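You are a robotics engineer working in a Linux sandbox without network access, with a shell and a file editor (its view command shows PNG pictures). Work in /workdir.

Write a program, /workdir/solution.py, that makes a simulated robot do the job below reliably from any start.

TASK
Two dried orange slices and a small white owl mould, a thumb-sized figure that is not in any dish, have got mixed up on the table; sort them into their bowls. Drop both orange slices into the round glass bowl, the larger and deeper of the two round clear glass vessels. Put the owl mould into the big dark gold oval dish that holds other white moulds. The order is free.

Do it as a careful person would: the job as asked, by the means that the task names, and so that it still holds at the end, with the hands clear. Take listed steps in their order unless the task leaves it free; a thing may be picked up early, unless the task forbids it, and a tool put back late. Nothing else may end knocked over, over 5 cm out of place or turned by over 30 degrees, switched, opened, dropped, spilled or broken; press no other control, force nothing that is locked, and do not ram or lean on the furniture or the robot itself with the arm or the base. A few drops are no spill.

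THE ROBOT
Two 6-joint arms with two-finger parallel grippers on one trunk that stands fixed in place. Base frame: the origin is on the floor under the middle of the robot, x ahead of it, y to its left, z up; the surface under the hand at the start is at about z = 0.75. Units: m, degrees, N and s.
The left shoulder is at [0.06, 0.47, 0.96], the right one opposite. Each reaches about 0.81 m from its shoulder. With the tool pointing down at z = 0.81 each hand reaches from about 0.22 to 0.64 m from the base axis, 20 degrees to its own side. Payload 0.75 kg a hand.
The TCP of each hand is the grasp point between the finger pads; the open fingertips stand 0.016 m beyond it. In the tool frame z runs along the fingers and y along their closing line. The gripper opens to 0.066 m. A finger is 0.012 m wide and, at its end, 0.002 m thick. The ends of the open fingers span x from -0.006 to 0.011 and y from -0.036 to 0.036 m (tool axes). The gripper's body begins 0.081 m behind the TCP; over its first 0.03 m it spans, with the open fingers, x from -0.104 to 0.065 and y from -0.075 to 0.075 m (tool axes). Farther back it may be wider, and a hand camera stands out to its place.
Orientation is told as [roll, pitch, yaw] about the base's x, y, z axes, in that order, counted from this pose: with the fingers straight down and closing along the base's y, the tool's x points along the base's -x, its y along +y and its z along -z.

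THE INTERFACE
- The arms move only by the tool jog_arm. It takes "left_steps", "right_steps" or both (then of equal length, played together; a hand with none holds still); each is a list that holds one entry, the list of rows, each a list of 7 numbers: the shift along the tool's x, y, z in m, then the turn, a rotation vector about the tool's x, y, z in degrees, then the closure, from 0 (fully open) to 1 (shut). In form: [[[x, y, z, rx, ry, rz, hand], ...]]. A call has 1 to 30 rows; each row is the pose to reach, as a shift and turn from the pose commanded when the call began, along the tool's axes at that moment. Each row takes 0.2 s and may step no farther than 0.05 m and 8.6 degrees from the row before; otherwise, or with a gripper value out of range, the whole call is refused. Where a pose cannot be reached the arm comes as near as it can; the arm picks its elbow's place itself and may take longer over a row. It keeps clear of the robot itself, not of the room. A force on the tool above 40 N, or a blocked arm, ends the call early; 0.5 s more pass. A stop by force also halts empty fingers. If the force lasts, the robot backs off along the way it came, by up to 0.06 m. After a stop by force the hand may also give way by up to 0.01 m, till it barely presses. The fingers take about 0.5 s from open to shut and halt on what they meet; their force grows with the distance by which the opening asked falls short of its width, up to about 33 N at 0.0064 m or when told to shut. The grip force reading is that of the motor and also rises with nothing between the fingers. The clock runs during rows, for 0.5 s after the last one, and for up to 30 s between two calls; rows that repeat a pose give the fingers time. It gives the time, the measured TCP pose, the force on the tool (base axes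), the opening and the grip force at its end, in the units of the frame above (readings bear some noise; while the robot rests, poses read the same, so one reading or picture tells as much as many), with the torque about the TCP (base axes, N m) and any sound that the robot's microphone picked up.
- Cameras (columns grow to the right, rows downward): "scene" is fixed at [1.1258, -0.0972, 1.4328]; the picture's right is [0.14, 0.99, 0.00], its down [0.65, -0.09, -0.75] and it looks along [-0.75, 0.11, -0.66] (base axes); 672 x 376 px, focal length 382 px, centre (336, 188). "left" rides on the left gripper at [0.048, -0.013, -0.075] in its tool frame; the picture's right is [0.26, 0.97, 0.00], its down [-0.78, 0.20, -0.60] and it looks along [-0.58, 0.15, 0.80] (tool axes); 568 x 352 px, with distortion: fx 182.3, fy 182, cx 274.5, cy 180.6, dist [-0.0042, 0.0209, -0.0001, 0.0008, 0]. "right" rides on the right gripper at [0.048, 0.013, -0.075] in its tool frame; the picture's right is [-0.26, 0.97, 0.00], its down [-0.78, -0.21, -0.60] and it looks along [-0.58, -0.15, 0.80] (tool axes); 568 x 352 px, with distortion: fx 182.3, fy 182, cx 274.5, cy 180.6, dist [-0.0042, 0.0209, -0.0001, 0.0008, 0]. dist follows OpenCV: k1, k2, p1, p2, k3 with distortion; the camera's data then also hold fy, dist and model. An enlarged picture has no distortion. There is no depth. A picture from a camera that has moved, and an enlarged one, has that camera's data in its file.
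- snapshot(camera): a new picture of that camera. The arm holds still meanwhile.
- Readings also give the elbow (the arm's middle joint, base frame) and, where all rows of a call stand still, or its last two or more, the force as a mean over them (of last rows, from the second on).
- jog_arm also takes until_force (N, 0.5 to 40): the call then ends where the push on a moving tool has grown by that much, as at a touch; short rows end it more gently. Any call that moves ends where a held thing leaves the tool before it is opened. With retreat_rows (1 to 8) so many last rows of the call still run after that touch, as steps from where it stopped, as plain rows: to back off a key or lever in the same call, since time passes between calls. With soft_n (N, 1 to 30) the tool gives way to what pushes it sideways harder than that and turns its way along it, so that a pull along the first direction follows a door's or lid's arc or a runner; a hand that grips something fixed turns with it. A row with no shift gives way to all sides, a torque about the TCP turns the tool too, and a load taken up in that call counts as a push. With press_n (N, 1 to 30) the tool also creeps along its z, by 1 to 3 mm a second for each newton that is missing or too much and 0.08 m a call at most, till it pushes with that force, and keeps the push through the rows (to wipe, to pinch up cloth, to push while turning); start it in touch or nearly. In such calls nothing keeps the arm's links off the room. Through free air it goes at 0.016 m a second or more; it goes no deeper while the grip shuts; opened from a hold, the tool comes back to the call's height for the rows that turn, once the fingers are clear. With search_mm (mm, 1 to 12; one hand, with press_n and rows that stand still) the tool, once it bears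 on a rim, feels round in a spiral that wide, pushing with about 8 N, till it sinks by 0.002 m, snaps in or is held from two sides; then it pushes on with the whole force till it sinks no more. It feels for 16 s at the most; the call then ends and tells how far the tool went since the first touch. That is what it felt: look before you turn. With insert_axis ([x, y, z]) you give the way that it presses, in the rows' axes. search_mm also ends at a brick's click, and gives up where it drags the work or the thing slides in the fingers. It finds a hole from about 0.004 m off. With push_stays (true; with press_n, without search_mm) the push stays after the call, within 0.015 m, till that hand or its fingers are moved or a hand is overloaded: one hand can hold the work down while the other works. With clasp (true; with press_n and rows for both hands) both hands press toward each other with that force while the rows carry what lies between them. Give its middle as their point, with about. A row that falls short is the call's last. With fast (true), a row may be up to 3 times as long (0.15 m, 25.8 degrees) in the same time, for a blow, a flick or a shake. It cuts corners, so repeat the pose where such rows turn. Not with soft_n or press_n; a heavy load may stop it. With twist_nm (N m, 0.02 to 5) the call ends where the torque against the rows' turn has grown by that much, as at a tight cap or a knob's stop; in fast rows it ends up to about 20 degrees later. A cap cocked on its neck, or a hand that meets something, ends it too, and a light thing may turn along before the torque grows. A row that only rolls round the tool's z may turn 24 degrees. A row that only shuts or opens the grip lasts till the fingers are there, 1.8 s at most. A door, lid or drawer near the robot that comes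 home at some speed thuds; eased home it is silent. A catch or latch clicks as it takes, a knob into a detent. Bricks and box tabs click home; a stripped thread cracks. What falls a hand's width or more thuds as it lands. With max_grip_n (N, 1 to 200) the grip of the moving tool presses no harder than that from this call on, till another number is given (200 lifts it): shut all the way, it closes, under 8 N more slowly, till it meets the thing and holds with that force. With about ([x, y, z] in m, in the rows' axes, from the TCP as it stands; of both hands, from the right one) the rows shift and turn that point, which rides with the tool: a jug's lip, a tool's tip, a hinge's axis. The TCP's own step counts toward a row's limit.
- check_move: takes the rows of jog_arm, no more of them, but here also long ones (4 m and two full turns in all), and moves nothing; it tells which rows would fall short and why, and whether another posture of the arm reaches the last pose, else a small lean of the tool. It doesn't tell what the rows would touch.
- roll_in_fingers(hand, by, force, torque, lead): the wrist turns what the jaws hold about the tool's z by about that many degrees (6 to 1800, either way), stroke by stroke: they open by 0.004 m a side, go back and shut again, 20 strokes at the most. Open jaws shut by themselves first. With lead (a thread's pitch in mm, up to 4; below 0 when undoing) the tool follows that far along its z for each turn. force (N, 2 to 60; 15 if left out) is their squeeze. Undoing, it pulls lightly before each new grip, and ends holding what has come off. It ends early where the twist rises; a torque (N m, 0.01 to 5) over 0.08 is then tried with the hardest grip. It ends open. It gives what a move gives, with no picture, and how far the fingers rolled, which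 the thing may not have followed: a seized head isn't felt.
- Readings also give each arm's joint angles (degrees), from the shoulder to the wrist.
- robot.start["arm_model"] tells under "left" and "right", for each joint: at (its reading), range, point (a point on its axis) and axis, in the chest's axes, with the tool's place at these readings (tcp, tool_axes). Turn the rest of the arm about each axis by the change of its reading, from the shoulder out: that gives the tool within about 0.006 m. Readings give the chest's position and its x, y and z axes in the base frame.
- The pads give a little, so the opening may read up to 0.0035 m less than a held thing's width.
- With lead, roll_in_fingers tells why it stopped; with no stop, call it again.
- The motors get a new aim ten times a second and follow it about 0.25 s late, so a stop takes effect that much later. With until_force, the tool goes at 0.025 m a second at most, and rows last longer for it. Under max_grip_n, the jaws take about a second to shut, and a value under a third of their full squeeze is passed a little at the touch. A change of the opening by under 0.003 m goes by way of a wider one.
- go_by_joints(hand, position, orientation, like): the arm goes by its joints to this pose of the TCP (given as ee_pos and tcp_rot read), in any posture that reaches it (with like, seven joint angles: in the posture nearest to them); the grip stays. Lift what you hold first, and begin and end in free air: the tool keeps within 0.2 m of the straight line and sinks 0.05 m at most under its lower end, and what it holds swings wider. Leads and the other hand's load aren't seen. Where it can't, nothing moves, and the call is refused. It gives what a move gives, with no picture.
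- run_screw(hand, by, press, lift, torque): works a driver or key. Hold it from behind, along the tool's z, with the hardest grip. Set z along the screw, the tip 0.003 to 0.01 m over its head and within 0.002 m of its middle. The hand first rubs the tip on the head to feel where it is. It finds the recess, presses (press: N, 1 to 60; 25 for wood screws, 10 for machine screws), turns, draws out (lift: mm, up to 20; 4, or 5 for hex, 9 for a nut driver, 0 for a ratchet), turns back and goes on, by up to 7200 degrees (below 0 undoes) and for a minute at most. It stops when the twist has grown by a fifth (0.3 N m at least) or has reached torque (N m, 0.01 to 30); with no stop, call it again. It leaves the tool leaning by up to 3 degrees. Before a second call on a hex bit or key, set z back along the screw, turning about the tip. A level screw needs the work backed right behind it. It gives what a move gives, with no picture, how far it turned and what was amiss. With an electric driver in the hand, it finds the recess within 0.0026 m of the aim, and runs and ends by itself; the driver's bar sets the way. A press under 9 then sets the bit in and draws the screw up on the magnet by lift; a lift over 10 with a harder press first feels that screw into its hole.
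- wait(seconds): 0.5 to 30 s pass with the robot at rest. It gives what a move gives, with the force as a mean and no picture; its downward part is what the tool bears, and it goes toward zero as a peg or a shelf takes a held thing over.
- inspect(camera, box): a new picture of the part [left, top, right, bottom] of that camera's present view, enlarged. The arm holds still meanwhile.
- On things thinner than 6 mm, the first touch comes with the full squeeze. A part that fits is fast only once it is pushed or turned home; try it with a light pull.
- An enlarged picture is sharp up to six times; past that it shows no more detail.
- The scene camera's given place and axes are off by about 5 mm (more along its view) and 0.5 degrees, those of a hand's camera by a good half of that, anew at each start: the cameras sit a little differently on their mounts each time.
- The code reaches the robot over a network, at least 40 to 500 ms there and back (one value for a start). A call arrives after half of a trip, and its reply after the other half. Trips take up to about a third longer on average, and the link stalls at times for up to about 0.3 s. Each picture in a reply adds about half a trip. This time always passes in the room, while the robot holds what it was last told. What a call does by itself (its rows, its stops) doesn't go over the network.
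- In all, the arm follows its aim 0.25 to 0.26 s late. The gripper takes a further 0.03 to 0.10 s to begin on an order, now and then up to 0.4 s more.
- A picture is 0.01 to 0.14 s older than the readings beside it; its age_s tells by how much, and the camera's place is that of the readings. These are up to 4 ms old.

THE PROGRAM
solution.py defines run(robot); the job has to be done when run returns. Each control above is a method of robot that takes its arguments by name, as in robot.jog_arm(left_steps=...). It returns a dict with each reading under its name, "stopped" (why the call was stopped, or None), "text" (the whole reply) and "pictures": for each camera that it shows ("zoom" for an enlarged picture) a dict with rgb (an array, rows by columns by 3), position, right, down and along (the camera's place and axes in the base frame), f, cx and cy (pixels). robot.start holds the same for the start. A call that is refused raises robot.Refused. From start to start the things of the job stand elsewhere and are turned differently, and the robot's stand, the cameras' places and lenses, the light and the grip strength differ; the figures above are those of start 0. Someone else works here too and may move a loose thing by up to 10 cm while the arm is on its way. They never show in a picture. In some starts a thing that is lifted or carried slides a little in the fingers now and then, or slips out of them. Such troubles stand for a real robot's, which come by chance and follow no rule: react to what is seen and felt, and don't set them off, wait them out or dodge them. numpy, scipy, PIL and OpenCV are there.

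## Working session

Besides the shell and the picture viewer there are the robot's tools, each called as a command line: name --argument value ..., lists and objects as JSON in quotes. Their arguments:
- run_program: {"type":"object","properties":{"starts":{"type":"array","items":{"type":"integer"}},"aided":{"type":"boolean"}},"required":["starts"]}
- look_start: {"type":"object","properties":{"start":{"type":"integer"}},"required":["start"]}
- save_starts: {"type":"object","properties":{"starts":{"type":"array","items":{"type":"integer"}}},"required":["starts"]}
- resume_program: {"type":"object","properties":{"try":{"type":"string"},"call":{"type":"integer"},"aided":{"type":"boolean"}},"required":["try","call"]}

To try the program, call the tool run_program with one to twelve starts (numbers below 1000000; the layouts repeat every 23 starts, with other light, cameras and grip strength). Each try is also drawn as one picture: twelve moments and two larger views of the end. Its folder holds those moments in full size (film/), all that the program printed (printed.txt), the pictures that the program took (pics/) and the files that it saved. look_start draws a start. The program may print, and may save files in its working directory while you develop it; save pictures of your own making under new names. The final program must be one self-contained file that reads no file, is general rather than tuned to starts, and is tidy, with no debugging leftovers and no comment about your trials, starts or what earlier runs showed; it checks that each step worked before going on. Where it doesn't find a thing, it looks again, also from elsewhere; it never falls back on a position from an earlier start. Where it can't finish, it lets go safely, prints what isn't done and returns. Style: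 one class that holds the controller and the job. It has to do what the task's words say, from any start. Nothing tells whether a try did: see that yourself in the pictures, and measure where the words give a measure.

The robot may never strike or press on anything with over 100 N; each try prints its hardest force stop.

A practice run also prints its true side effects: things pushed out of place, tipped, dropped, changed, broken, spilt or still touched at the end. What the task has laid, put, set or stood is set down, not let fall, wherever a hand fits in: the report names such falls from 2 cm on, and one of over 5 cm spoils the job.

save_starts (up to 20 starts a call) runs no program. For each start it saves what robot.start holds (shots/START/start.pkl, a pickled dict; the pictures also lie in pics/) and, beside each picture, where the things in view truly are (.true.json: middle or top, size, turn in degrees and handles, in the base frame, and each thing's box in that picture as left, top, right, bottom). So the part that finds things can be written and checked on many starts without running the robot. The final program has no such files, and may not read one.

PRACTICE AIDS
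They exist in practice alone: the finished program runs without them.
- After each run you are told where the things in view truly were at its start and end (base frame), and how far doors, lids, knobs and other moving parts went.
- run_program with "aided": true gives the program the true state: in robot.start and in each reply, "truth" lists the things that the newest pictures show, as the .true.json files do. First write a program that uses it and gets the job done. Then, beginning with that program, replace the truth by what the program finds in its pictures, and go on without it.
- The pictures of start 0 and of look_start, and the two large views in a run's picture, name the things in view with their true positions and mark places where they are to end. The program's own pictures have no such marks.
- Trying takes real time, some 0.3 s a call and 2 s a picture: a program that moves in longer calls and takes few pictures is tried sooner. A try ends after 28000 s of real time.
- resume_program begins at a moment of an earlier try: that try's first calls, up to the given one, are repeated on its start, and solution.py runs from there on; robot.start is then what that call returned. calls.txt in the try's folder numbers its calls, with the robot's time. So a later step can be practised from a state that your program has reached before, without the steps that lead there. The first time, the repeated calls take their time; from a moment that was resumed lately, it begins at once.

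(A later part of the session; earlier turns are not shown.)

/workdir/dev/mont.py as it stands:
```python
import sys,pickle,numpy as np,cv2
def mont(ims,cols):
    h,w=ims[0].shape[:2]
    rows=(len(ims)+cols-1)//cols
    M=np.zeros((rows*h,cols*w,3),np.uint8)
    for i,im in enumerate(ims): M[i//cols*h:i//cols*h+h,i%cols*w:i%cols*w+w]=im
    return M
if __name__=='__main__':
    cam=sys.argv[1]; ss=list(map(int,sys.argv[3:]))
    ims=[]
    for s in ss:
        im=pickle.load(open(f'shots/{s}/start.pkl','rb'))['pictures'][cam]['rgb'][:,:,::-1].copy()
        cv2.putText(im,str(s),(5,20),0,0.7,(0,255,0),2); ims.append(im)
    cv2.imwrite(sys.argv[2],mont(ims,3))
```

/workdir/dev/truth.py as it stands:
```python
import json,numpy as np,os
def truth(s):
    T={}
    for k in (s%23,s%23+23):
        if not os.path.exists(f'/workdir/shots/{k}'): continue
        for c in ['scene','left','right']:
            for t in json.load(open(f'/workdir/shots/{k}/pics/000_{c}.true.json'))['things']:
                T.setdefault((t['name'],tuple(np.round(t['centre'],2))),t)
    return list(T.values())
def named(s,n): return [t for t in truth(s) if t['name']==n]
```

```bash
cd /workdir && for r in runs/012_start* runs/013_start1 runs/013_start7 runs/013_start8; do echo == $r; grep "PLAN\|touch\|grip\|!!\|hold\|MOVED" $r/dev_log.txt | cut -c1-170 | grep -v "hold w" | head -30; done
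```

```text
== runs/012_start0
[ 24   38.4] PLAN owl(306,14 y0 s0.84) left  pos[306.   14.5 778. ] lean24 gap22 cost0.9 head-77 -> pos[650. 184. 779.] lean24 gap12 cost2.5 head-34 cpu0.6
[ 28   75.0]   !! spot Setback('the owl is no longer where it was')
[ 29   78.7]   grip 0.066 w66.0 f0.1
[ 38   86.0] PLAN owl(319,89 y0 s0.67) left  pos[319.  89. 778.] lean24 gap22 cost0.9 head-63 -> pos[650. 184. 779.] lean24 gap12 cost2.5 head-34 cpu0.4
[ 42   95.3] PLAN lying owl(324,80 y122 s0.67) left  pos[323.8  80.  772. ] lean24 gap22 cost0.9 head-58 -> pos[650. 184. 773.] lean24 gap9 cost3.4 head-34 cpu0.5
[ 44   98.6] PLAN owl(318,90 y0 s0.70) left  pos[317.8  90.  778. ] lean24 gap22 cost0.9 head-63 -> pos[650. 184. 779.] lean24 gap12 cost2.5 head-34 cpu0.6
[ 48  104.4] PLAN lying owl(324,81 y126 s0.69) left  pos[324.   80.7 772. ] lean24 gap22 cost0.9 head-54 -> pos[650. 184. 773.] lean24 gap9 cost3.4 head-34 cpu0.5
[ 50  107.7] PLAN owl(317,90 y0 s0.70) left  pos[317.   89.8 778. ] lean24 gap22 cost0.9 head-63 -> pos[650. 184. 779.] lean24 gap12 cost2.5 head-34 cpu0.5
[ 60  115.5] PLAN owl(319,89 y0 s0.67) left  pos[319.  89. 778.] lean24 gap22 cost0.9 head-63 -> pos[650. 184. 779.] lean24 gap12 cost2.5 head-34 cpu0.6
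[ 62  123.2] PLAN lying owl(321,83 y120 s0.70) left  pos[321.3  83.  772. ] lean24 gap22 cost0.9 head-60 -> pos[650. 184. 773.] lean24 gap9 cost3.4 head-34 cpu0.4
[ 66  128.7] PLAN owl(318,90 y0 s0.68) left  pos[317.8  90.  778. ] lean24 gap22 cost0.9 head-63 -> pos[650. 184. 779.] lean24 gap12 cost2.5 head-34 cpu0.6
[ 68  132.1] PLAN lying owl(322,83 y122 s0.67) left  pos[322.3  83.2 772. ] lean24 gap22 cost0.9 head-58 -> pos[650. 184. 773.] lean24 gap9 cost3.4 head-34 cpu0.4
[ 70  134.8] PLAN owl(317,91 y0 s0.68) left  pos[316.8  90.8 778. ] lean24 gap22 cost0.9 head-63 -> pos[650. 184. 779.] lean24 gap12 cost2.5 head-34 cpu0.5
[ 80  142.8] PLAN owl(319,89 y0 s0.67) left  pos[319.  89. 778.] lean24 gap22 cost0.9 head-63 -> pos[650. 184. 779.] lean24 gap12 cost2.5 head-34 cpu0.5
[ 82  149.9] PLAN lying owl(320,85 y122 s0.65) left  pos[319.8  85.2 772. ] lean24 gap22 cost0.9 head-58 -> pos[650. 184. 773.] lean24 gap9 cost3.4 head-34 cpu0.4
[ 86  155.6] PLAN owl(318,90 y0 s0.68) left  pos[317.5  90.  778. ] lean24 gap22 cost0.9 head-63 -> pos[650. 184. 779.] lean24 gap12 cost2.5 head-34 cpu0.5
[ 90  161.9] PLAN lying owl(328,76 y126 s0.67) left  pos[328.5  75.8 772. ] lean24 gap22 cost0.9 head-54 -> pos[650. 184. 773.] lean24 gap9 cost3.4 head-34 cpu0.5
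[ 92  165.3] PLAN owl(318,90 y0 s0.70) left  pos[317.5  89.8 778. ] lean24 gap22 cost0.9 head-63 -> pos[650. 184. 779.] lean24 gap12 cost2.5 head-34 cpu0.5
[102  173.2] PLAN owl(319,89 y0 s0.67) left  pos[319.  89. 778.] lean24 gap22 cost0.9 head-63 -> pos[650. 184. 779.] lean24 gap12 cost2.5 head-34 cpu0.5
[104  180.2] PLAN lying owl(321,84 y122 s0.64) left  pos[321.3  84.5 772. ] lean24 gap22 cost0.9 head-58 -> pos[650. 184. 773.] lean24 gap9 cost3.4 head-34 cpu0.5
[106  183.2] PLAN owl(317,90 y0 s0.69) left  pos[316.8  90.5 778. ] lean24 gap22 cost0.9 head-63 -> pos[650. 184. 779.] lean24 gap12 cost2.5 head-34 cpu0.5
[108  186.3] PLAN lying owl(320,86 y124 s0.63) left  pos[320.5  86.  772. ] lean24 gap22 cost0.9 head-64 -> pos[650. 184. 773.] lean24 gap9 cost3.4 head-34 cpu0.4
[117  201.4]   grip 0.015 w27.6 f12.5
[127  219.4]   touch [650. 184. 773.] reached17.3 miss[ 0.9 -0.2 15.2] rot[-0.2 -0.  -0. ] F[ 32.2 -15.2  -7.3] w27.1
[128  222.5]   grip 0.0411 w41.5 f0.1
[138  232.7] PLAN slice(385,31 y0 s0.65) right  pos[380.8  30.1 768.1] lean24 gap22 cost1.0 head12 -> pos[ 522.1 -223.5  843. ] lean0 gap22 cost0.3 head28 cpu0.2
[153  257.3]   touch [381.3  30.1 768.1] reached0.8 miss[1.1 0.5 0.9] rot[ 0.2 -0.3 -0.3] F[1.6 6.6 7.6] w54.1
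[154  260.3]   grip 0.029 w36.7 f6.4
[163  276.7]   grip 0.0479 w47.8 f0.1
[172  284.8] PLAN slice(336,-39 y0 s0.52) right  pos[335.5 -39.  767. ] lean0 gap22 cost0.3 head57 -> pos[ 521.7 -219.4  843. ] lean0 gap22 cost0.3 head28 cpu0.2
== runs/012_start1
[ 27   36.3] PLAN owl(320,46 y0 s0.84) left  pos[320.  46. 778.] lean0 gap22 cost0.3 head-58 -> pos[538.  279.5 779. ] lean0 gap9 cost2.4 head31 cpu0.8
[ 36   81.0]   grip 0.015 w29.0 f13.7
[ 54  107.6]   touch [538.  279.5 779. ] reached-2.9 miss[ 1.9  1.  -2.4] rot[ 0.1 -0.2  0.2] F[-18.5   7.3   1.6] w29.0
[ 55  110.2]   grip 0.043000000000000003 w42.7 f0.2
[ 68  120.2] PLAN slice(460,-39 y0 s0.75) right  pos[457.5 -39.6 767.9] lean12 gap22 cost0.5 head17 -> pos[ 605.9 -207.3  844.1] lean18 gap22 cost0.8 head26 cpu0.1
[ 83  143.6]   touch [457.5 -39.6 767.9] reached-1.0 miss[ 1.6  1.3 -0.9] rot[ 0.4 -0.4 -0.2] F[5.5 7.8 8.1] w54.0
[ 84  146.9]   grip 0.029 w37.7 f4.4
[ 89  155.8]   !! spot Setback('the bowl is no longer where it was')
[ 90  158.4]   grip 0.047 w47.0 f0.0
[103  167.4] PLAN slice(384,-23 y0 s0.58) right  pos[383.6 -24.  767.5] lean6 gap22 cost0.3 head69 -> pos[ 606.3 -205.8  844.1] lean18 gap22 cost0.8 head26 cpu0.2
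[119  191.7]   touch [383.1 -26.  767.5] reached-1.2 miss[ 0.8  0.6 -1.1] rot[ 0.1 -0.   0.2] F[ 0.1 -2.6  8.3] w54.3
[120  194.9]   grip 0.029 w33.1 f4.5
[123  201.8]   !! spot Setback('the bowl is no longer where it was')
[124  204.2]   grip 0.045 w45.2 f0.0
== runs/012_start2
[ 22   34.9] PLAN owl(243,50 y0 s0.85) left  pos[243.  50. 778.] lean18 gap22 cost1.0 head-149 -> pos[587.5 120.  779. ] lean18 gap12 cost2.2 head-24 cpu0.7
[ 27   73.3] PLAN owl(309,40 y0 s0.65) left  pos[309.  40. 778.] lean18 gap22 cost0.6 head-60 -> pos[587.5 120.  779. ] lean18 gap12 cost2.2 head-24 cpu0.7
[ 36   91.6]   grip 0.015 w28.1 f13.9
[ 55  118.6]   touch [587.5 120.  779. ] reached-2.4 miss[ 0.3  0.4 -2.3] rot[-0.2 -0.1  0.4] F[-20.5  14.    4.8] w28.2
[ 56  120.3]   grip 0.0422 w42.0 f0.1
[ 64  130.4] PLAN slice(245,-76 y0 s0.74) right  pos[246.1 -74.7 767.8] lean-10 gap12 cost1.6 head50 -> pos[ 457.2 -276.   843. ] lean0 gap22 cost0.3 head26 cpu0.2
[ 81  154.2]   touch [246.6 -74.7 767.8] reached-6.1 miss[ 0.9  2.2 -6.1] rot[ 0.3 -0.4 -0.4] F[ 5.2 11.  11.1] w54.3
[ 82  160.6]   grip 0.029 w39.5 f3.7
[ 91  176.5]   grip 0.0477 w47.6 f0.1
[ 98  183.8] PLAN slice(249,-146 y0 s0.66) right  pos[ 250.3 -145.5  767.8] lean-10 gap16 cost1.0 head-0 -> pos[ 456.9 -275.6  843. ] lean0 gap22 cost0.3 head26 cpu0.2
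[114  207.4]   touch [ 250.3 -146.   767.8] reached-5.8 miss[ 1.2  1.3 -5.7] rot[ 0.3 -0.2 -0.2] F[ 8.4 10.1  3. ] w53.0
[115  211.1]   grip 0.029 w33.2 f3.7
[120  220.0]   !! spot Setback('the bowl is no longer where it was')
[121  223.3]   grip 0.0453 w45.1 f0.1
== runs/012_start3
[ 22   37.0] PLAN owl(369,110 y0 s0.91) left  pos[368.5 110.  778. ] lean18 gap22 cost0.6 head-49 -> pos[646.5 219.  779. ] lean18 gap16 cost1.6 head-22 cpu0.5
[ 26   73.4]   !! spot Setback('the owl is no longer where it was')
[ 27   76.0]   grip 0.0658 w66.1 f0.1
[ 34   83.1] PLAN owl(330,184 y0 s0.73) left  pos[330. 184. 778.] lean18 gap22 cost0.6 head-32 -> pos[646.5 219.  779. ] lean18 gap16 cost1.6 head-22 cpu0.3
[ 42   98.6]   grip 0.015 w28.3 f12.6
[ 58  122.8]   touch [646.5 219.  779. ] reached-2.2 miss[ 0.3 -0.3 -2.1] rot[-0.1 -0.  -0.1] F[-13.8   6.9   6.5] w28.3
[ 59  124.4]   grip 0.0423 w42.3 f0.2
[ 67  134.5] PLAN slice(314,-48 y0 s0.75) right  pos[314.  -48.5 767. ] lean0 gap22 cost0.3 head59 -> pos[ 347.  -173.6  843. ] lean0 gap22 cost0.3 head46 cpu0.2
[ 82  156.4]   touch [314.5 -49.5 767. ] reached-0.2 miss[-1.4  1.  -0. ] rot[ 0.1  0.3 -0.2] F[-5.6 -6.3  4.4] w54.0
[ 83  159.5]   grip 0.029 w33.1 f5.2
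[ 91  174.3]   grip 0.047099999999999996 w47.2 f0.1
[ 98  181.0] PLAN slice(332,23 y0 s0.59) right  pos[331.5  21.6 767.5] lean6 gap22 cost0.3 head61 -> pos[ 345.1 -172.9  843. ] lean0 gap22 cost0.3 head46 cpu0.2
[114  208.1]   touch [331.   20.1 767.5] reached0.5 miss[-0.2  0.7  0.5] rot[ 0.2 -0.   0. ] F[-1.2  1.6  9.3] w53.9
[115  211.4]   grip 0.029 w32.0 f4.5
[123  225.9]   grip 0.0451 w45.1 f0.1
== runs/013_start1
[ 27   37.9] PLAN standing_owl(320,47 y0 s1.54) left  pos[320.  47. 778.] lean6 gap22 cost0.3 head-58 -> pos[550.  264.5 778. ] lean6 gap9 cost2.4 head24 cpu1.1
[ 36   82.1]   grip 0.015 w28.7 f14.3
[ 55  106.1]   touch [550.  264.5 776.3] miss[ 1.2 -1.4 -0.7] rot[-0.4 -0.6 -0.4] F[10.5 -4.5  3.5] w28.7
[ 56  108.8]   grip 0.0427 w42.7 f0.1
[ 68  118.2] PLAN large_slice(460,-38 y0 s1.65) right  pos[458.  -38.1 767.9] lean12 gap22 cost0.5 head17 -> pos[ 606.3 -206.1  844.1] lean18 gap22 cost0.8 head26 cpu0.1
[ 81  141.9]   touch [458.  -38.1 767.9] miss[ 1.1  0.8 -0.1] rot[ 0.3 -0.3  0.2] F[ 9.  10.6  1.4] w53.6
[ 82  145.2]   grip 0.028 w34.3 f3.7
[ 90  159.2]   grip 0.048299999999999996 w48.0 f0.1
[102  168.2] PLAN small_slice(383,-18 y0 s1.51) right  pos[382.6 -19.5 767.5] lean6 gap22 cost0.3 head69 -> pos[ 604.  -202.4  844.1] lean18 gap22 cost0.8 head26 cpu0.2
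[116  192.7]   touch [383.1 -19.  767.5] miss[ 2.1  2.2 -0.4] rot[ 0.7 -0.4  0. ] F[ -8.  -11.2   4.2] w54.5
[117  196.5]   grip 0.028 w31.5 f3.8
[129  211.5]   grip 0.0452 w45.1 f0.1
== runs/013_start7
[ 24   37.6] PLAN standing_owl(398,166 y0 s1.54) left  pos[397.5 166.5 778. ] lean18 gap22 cost0.6 head-42 -> pos[640.  210.5 778. ] lean18 gap16 cost1.6 head-21 cpu0.5
[ 35   84.6]   grip 0.015 w28.7 f12.8
[ 52  106.1]   touch [640.  210.5 775.3] miss[ 2.7 -1.8  0.6] rot[-0.2 -0.6 -0.2] F[-12.3   6.5  -0.1] w28.7
[ 53  107.9]   grip 0.0427 w43.0 f0.0
[ 62  117.5] PLAN large_slice(305,202 y0 s1.66) left  pos[304.5 202.5 767. ] lean0 gap22 cost0.3 head-48 -> pos[ 341.4 -154.3  843.5] lean35 gap22 cost2.2 head-66 cpu0.2
[ 75  140.1]   touch [305.5 203.  767. ] miss[ 0.4 -1.8  1.4] rot[-0.4 -0.4 -0.1] F[-2.4  4.5  2.3] w53.7
[ 76  143.0]   grip 0.028 w34.1 f3.6
[ 90  163.7]   grip 0.0481 w48.2 f0.1
[ 99  172.0] PLAN small_slice(303,-47 y0 s1.51) right  pos[302.9 -45.3 767.8] lean-10 gap22 cost0.4 head75 -> pos[ 344.7 -159.4  843. ] lean0 gap22 cost0.3 head47 cpu0.2
[113  196.3]   touch [303.4 -45.8 767.8] miss[-0.4 -0.8  1.4] rot[-0.1  0.2 -0.3] F[0.5 0.3 2. ] w54.1
[114  199.1]   grip 0.028 w31.5 f3.9
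[116  203.0]   grip 0.0415 w41.8 f0.1
[141  244.8] PLAN small_slice(304,-48 y0 s1.78) right  pos[304.  -45.8 767.8] lean-10 gap22 cost0.4 head75 -> pos[ 342.9 -158.6  843. ] lean0 gap22 cost0.3 head48 cpu0.3
[155  277.8]   touch [304.  -45.8 767.8] miss[0.7 0.  1.4] rot[ 0.2 -0.4 -0.6] F[5.5 9.3 3.9] w53.7
[156  283.2]   grip 0.028 w32.7 f2.3
[168  298.4]   grip 0.0467 w46.6 f0.1
== runs/013_start8
[ 24   45.4] PLAN standing_owl(515,244 y0 s1.47) left  pos[514.5 243.5 778. ] lean35 gap22 cost1.6 head-49 -> pos[704.5 246.5 778. ] lean35 gap9 cost4.1 head-34 cpu0.5
[ 35   95.9]   grip 0.015 w28.8 f14.8
[ 49  117.0]   touch [704.5 246.5 776.8] miss[-0.4 -0.1 10.7] rot[-0.2 -0.5 -0.5] F[16.5 -5.1 -1.2] w28.8
[ 50  119.0]   grip 0.0428 w42.8 f0.0
[ 75  172.2] PLAN large_slice(456,188 y0 s1.85) left relay pos[454.8 189.7 767.9] lean12 gap22 cost0.6 head-35 -> pos[427.6   4.2 767.9] lean12 gap22 cost0.9 head-7 cpu0.
[ 91  214.2]   touch [454.8 189.2 767.9] miss[ 1.2 -1.7  1. ] rot[-0.2 -0.3  0.1] F[-7.7  6.5 -1.2] w54.0
[ 92  217.7]   grip 0.028 w34.3 f2.9
[103  237.4]   touch [427.6   4.2 769.6] miss[ 2.6 -3.2 10.1] rot[-0.8 -0.6  0.1] F[ 2.5 -2.8 -0.1] w34.3
[104  239.5]   grip 0.048299999999999996 w48.2 f0.1
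[129  291.3] PLAN large_slice(431,0 y0 s1.97) right  pos[429.   -0.  767.9] lean12 gap22 cost0.8 head14 -> pos[ 407.8 -147.   843. ] lean0 gap22 cost0.3 head43 cpu0.2
[142  328.8]   touch [429.    0.5 767.9] miss[1.6 2.6 4.7] rot[ 0.3 -0.5  0.5] F[-3.2 -6.2  0.4] w54.0
[143  331.6]   grip 0.028 w35.0 f2.5
[151  348.4]   grip 0.049 w49.1 f0.0
[176  398.4] PLAN small_slice(360,-44 y0 s1.65) right  pos[359.2 -42.3 767.8] lean-10 gap22 cost0.5 head100 -> pos[ 407.8 -146.6  843. ] lean0 gap22 cost0.3 head43 cpu0.2
[188  433.0]   touch [359.2 -42.3 767.8] miss[0.4 1.7 2.7] rot[ 0.2 -0.2  0. ] F[-4.6 -7.6  3.7] w54.0
[189  436.3]   grip 0.028 w32.3 f3.5
[198  455.8]   grip 0.0463 w46.2 f0.1
```

```bash
cd /workdir && cat dev/vw.py; sed -n 1,200p runs/013_start4/dev_log.txt | sed -n '/^\[178/,/^\[197/p' | cut -c1-200; ls runs/013_start4 runs/013_start4/pics | head -30
```

```text
import sys,pickle,cv2,numpy as np
sys.path.insert(0,'/workdir/dev')
from mont import mont
V=pickle.load(open(f'/workdir/runs/{sys.argv[1]}/views.pkl','rb'))
ims=[]
for i in map(int,sys.argv[2:]):
    v=V[i]['view']; im=v.rgb[:,:,::-1].copy()
    if V[i]['hand']!='scene':
        c,_=cv2.findContours((v.mask==0).astype(np.uint8),cv2.RETR_LIST,cv2.CHAIN_APPROX_SIMPLE); cv2.drawContours(im,c,-1,(0,255,0),1)
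    im=cv2.resize(im,(640,397)); cv2.putText(im,str(i),(5,20),0,0.7,(0,255,0),2); ims.append(im)
cv2.imwrite('/workdir/dev/a.png',mont(ims,min(len(ims),2 if len(ims)<=4 else 3)))
[178  295.3] STOCK {'owl': 0, 'slice': 1} large_slice(291,21 y0 s1.51) | candle(559,-106 y0 s1.66) cup(392,83 y0 s1.53) bottle(418,145 y0 s1.37) square_glass(359,-3 y-2 s1.62) tealight_glass(400,-339 
[178  295.3] PLAN large_slice(291,21 y0 s1.51) right  pos[288.9  21.1 767.9] lean12 gap16 cost1.3 head-3 -> pos[ 273.9 -228.4  843. ] lean0 gap22 cost0.3 head48 cpu0.2
[179  304.7]  travel left [ 270.  520. 1080.] miss[-0.2 -0.6  4.1] rot[ 0.1 -0.9 -0.2] F[-6.8 -2.2 -4.7] w40.4 cpu0.0
[181  310.3]  travel right [259.8  22.5 904.8] miss[-1.2  1.2 -0.4] rot[0.1 0.  0.3] F[ -6.8 -21.9  -2.7] w53.7 cpu0.0
[182  310.3]   view 31 right n 104 err [-1.1 -0.6 -3.8] [-0.4 -3.3  0. ] cpu0.4
[182  310.3]   spot large_slice(290,21 y0 s1.51)  large_slice(290,21 y0 s1.61)
[183  313.0]  travel right [287.9  21.1 812.9] miss[ 0.9 -1.6 -2.4] rot[ 0.1 -0.2 -0. ] F[0.7 3.6 5.2] w53.7 cpu0.0
[184  313.0]   view 32 right n 107 err [-1.1 -1.4 -2.4] [-0.3 -3.1  0.6] cpu0.2
[184  313.0]   spot large_slice(290,21 y0 s1.51)  large_slice(290,21 y0 s1.63)
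[186  316.1]   settle [287.9  21.1 783.9] miss[ 1.3  1.  -0.9] rot[ 0.2 -0.1 -0.1] F[ 8.4 19.4 -4.9] w53.7
[187  316.1]   view 33 right n 63 err [-1.1 -1.5 -2.2] [-0.3 -3.3  0.7] cpu0.2
[187  316.1]   spot large_slice(290,21 y0 s1.51)  large_slice(290,21 y0 s1.62)
[195  325.4]   touch [287.9  21.1 767.9] miss[0.4 2.4 0.5] rot[ 0.5 -0.4  0.3] F[ -5.6 -14.8   3.6] w54.0
[196  328.6]   grip 0.028 w28.1 f0.0
[196  328.6]   !! check_hold RuntimeError('the slice is not between the fingers') [0.0404, 0.0281]
[197  330.3]   grip 0.0421 w42.1 f0.0
runs/013_start4:
calls.txt
dev_log.txt
film
film.png
pics
printed.txt
solution.py
views.pkl

runs/013_start4/pics:
000_left.json
000_left.png
000_right.json
000_right.png
000_scene.json
000_scene.png
003_zoom.json
003_zoom.png
004_zoom.json
004_zoom.png
005_zoom.json
005_zoom.png
006_zoom.json
006_zoom.png
007_zoom.json
007_zoom.png
008_zoom.json
008_zoom.png
009_zoom.json
```

```bash
cd /workdir && python3 dev/vw.py 013_start4 31 32 33 && python3 - <<'E'
import pickle,cv2,numpy as np
V=pickle.load(open('/workdir/runs/013_start4/views.pkl','rb'))
v=V[33]['view']; print(v.rgb.shape, v.lens)
cv2.imwrite('/workdir/dev/b.png',v.rgb[:,:,::-1])
E
```

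```text
(351, 568, 3) [[244.5   0.  283.5]
 [  0.  244.5 238.3]
 [  0.    0.    1. ]]
```

View /workdir/dev/b.png

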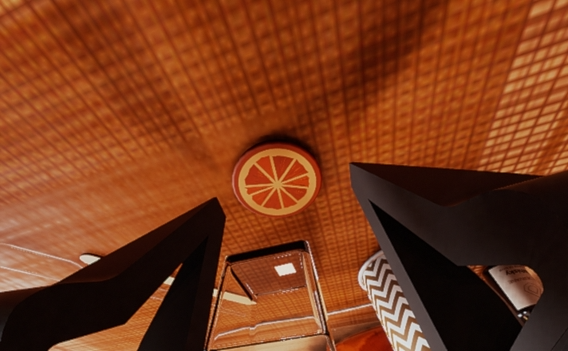

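```bash
cd /workdir && cat dev/load.py; head -40 runs/013_start4/calls.txt | cut -c1-150; cat runs/013_start4/pics/012_zoom.json; ls runs/013_start4/pics | sed -n 1,60p | tr '\n' ' '
```

```text
import sys,pickle,time,os,glob; sys.path.insert(0,'/workdir/dev')
for f in sorted(glob.glob('/workdir/src/[a-d]_*.py')): exec(compile(open(f).read(),f,'exec'))
from truth import *
from mont import mont
np.set_printoptions(precision=3,suppress=True,linewidth=200)
def prep(s,force=False):
    fn=f'/workdir/dev/cache_{s}.pkl'
    if os.path.exists(fn) and not force: return pickle.load(open(fn,'rb'))
    L=pickle.load(open(f'/workdir/runs/007_start{s}/log.pkl','rb'))
    scene=join_tiles([make_view(e['pic']) for e in L if e['tag']=='tile'])
    chart=make_chart(scene); S=[]
    for e in L:
        if e['tag']!='view': continue
        h=e['cam'];st=e['state']; v=make_view(e['pic'])
        p=np.array(st[h+'_ee_pos']);R=Rotation.from_euler('xyz',st[h+'_tcp_rot'],degrees=True).as_matrix()@DOWN
        for f in finger_corners(0.066): hide(v,p+f@R.T,0.04)
        r=register(v,p,chart,0.015)
        if r is None: print(s,'fail'); continue
        S.append((h,v,p,r))
    sc2=adjust_scene(scene,S); chart=make_chart(sc2)
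    V=[]
    for h,v,p,r in S:
        r2=register(v,p,chart,0.015); V.append(r2)
        print(s,h,len(r.rays),len(r2.rays),(r.change[:3]*1000).round(1),np.degrees(r.change[3:]).round(1),'->',(r2.change[:3]*1000).round(1),np.degrees(r2.change[3:]).round(1))
    print(s,'scene',(sc2.pos-scene.pos)*1000,np.degrees(turn_vector(sc2.rot@scene.rot.T)))
    pickle.dump([sc2]+V,open(fn,'wb'))
    return [sc2]+V
def grid_around(xy,reach,step): return make_grid(around(xy,reach),step)
1 1.6 s go_by_joints
2 3.2 s go_by_joints
3 3.3 s inspect
4 3.4 s inspect
5 3.5 s inspect
6 3.5 s inspect
7 3.6 s inspect
8 3.7 s inspect
9 3.8 s inspect
10 3.9 s inspect
11 4.0 s inspect
12 11.1 s jog_arm
13 11.1 s inspect
14 14.6 s jog_arm
15 14.6 s inspect
16 17.7 s jog_arm
17 17.7 s inspect
18 21.6 s jog_arm
19 22.4 s go_by_joints
20 26.0 s jog_arm
21 26.0 s inspect
22 29.5 s jog_arm
23 29.6 s inspect
24 32.6 s jog_arm
25 32.6 s inspect
26 36.5 s jog_arm
27 37.3 s go_by_joints
28 71.9 s jog_arm
29 71.9 s inspect
30 74.5 s jog_arm
31 74.5 s inspect
32 76.3 s jog_arm
33 76.3 s inspect
34 78.2 s jog_arm
35 79.8 s jog_arm
36 82.2 s jog_arm
37 84.0 s jog_arm
38 87.8 s jog_arm
39 91.4 s jog_arm
40 91.5 s inspect
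000_left.json 000_left.png 000_right.json 000_right.png 000_scene.json 000_scene.png 003_zoom.json 003_zoom.png 004_zoom.json 004_zoom.png 005_zoom.json 005_zoom.png 006_zoom.json 006_zoom.png 007_zoom.json 007_zoom.png 008_zoom.json 008_zoom.png 009_zoom.json 009_zoom.png 010_zoom.json 010_zoom.png 011_zoom.json 011_zoom.png 014_zoom.json 014_zoom.png 016_zoom.json 016_zoom.png 019_zoom.json 019_zoom.png 024_zoom.json 024_zoom.png 026_zoom.json 026_zoom.png 029_zoom.json 029_zoom.png 034_zoom.json 034_zoom.png 036_zoom.json 036_zoom.png 038_zoom.json 038_zoom.png 048_zoom.json 048_zoom.png 049_zoom.json 049_zoom.png 050_zoom.json 050_zoom.png 051_zoom.json 051_zoom.png 053_zoom.json 053_zoom.png 054_zoom.json 054_zoom.png 055_zoom.json 055_zoom.png 056_zoom.json 056_zoom.png 070_zoom.json 070_zoom.png cat: runs/013_start4/pics/012_zoom.json: No such file or directory
```

```bash
cd /workdir && cat > solution.py <<'E'
import pickle
def run(robot):
    L=[]
    for c in (0.0,0.45):
        st=robot.jog_arm(left_steps=[[[0,0,0,0,0,0,c]]*4],right_steps=[[[0,0,0,0,0,0,c]]*4])
        for h in ("left","right"):
            r=robot.inspect(camera=h,box=[190,96,360,202])
            L.append(dict(hand=h,closure=c,pic=r["pictures"]["zoom"],state={k:v for k,v in st.items() if k!="pictures"}))
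    pickle.dump(L,open("log.pkl","wb"))
E
```

```text
(no output)
```

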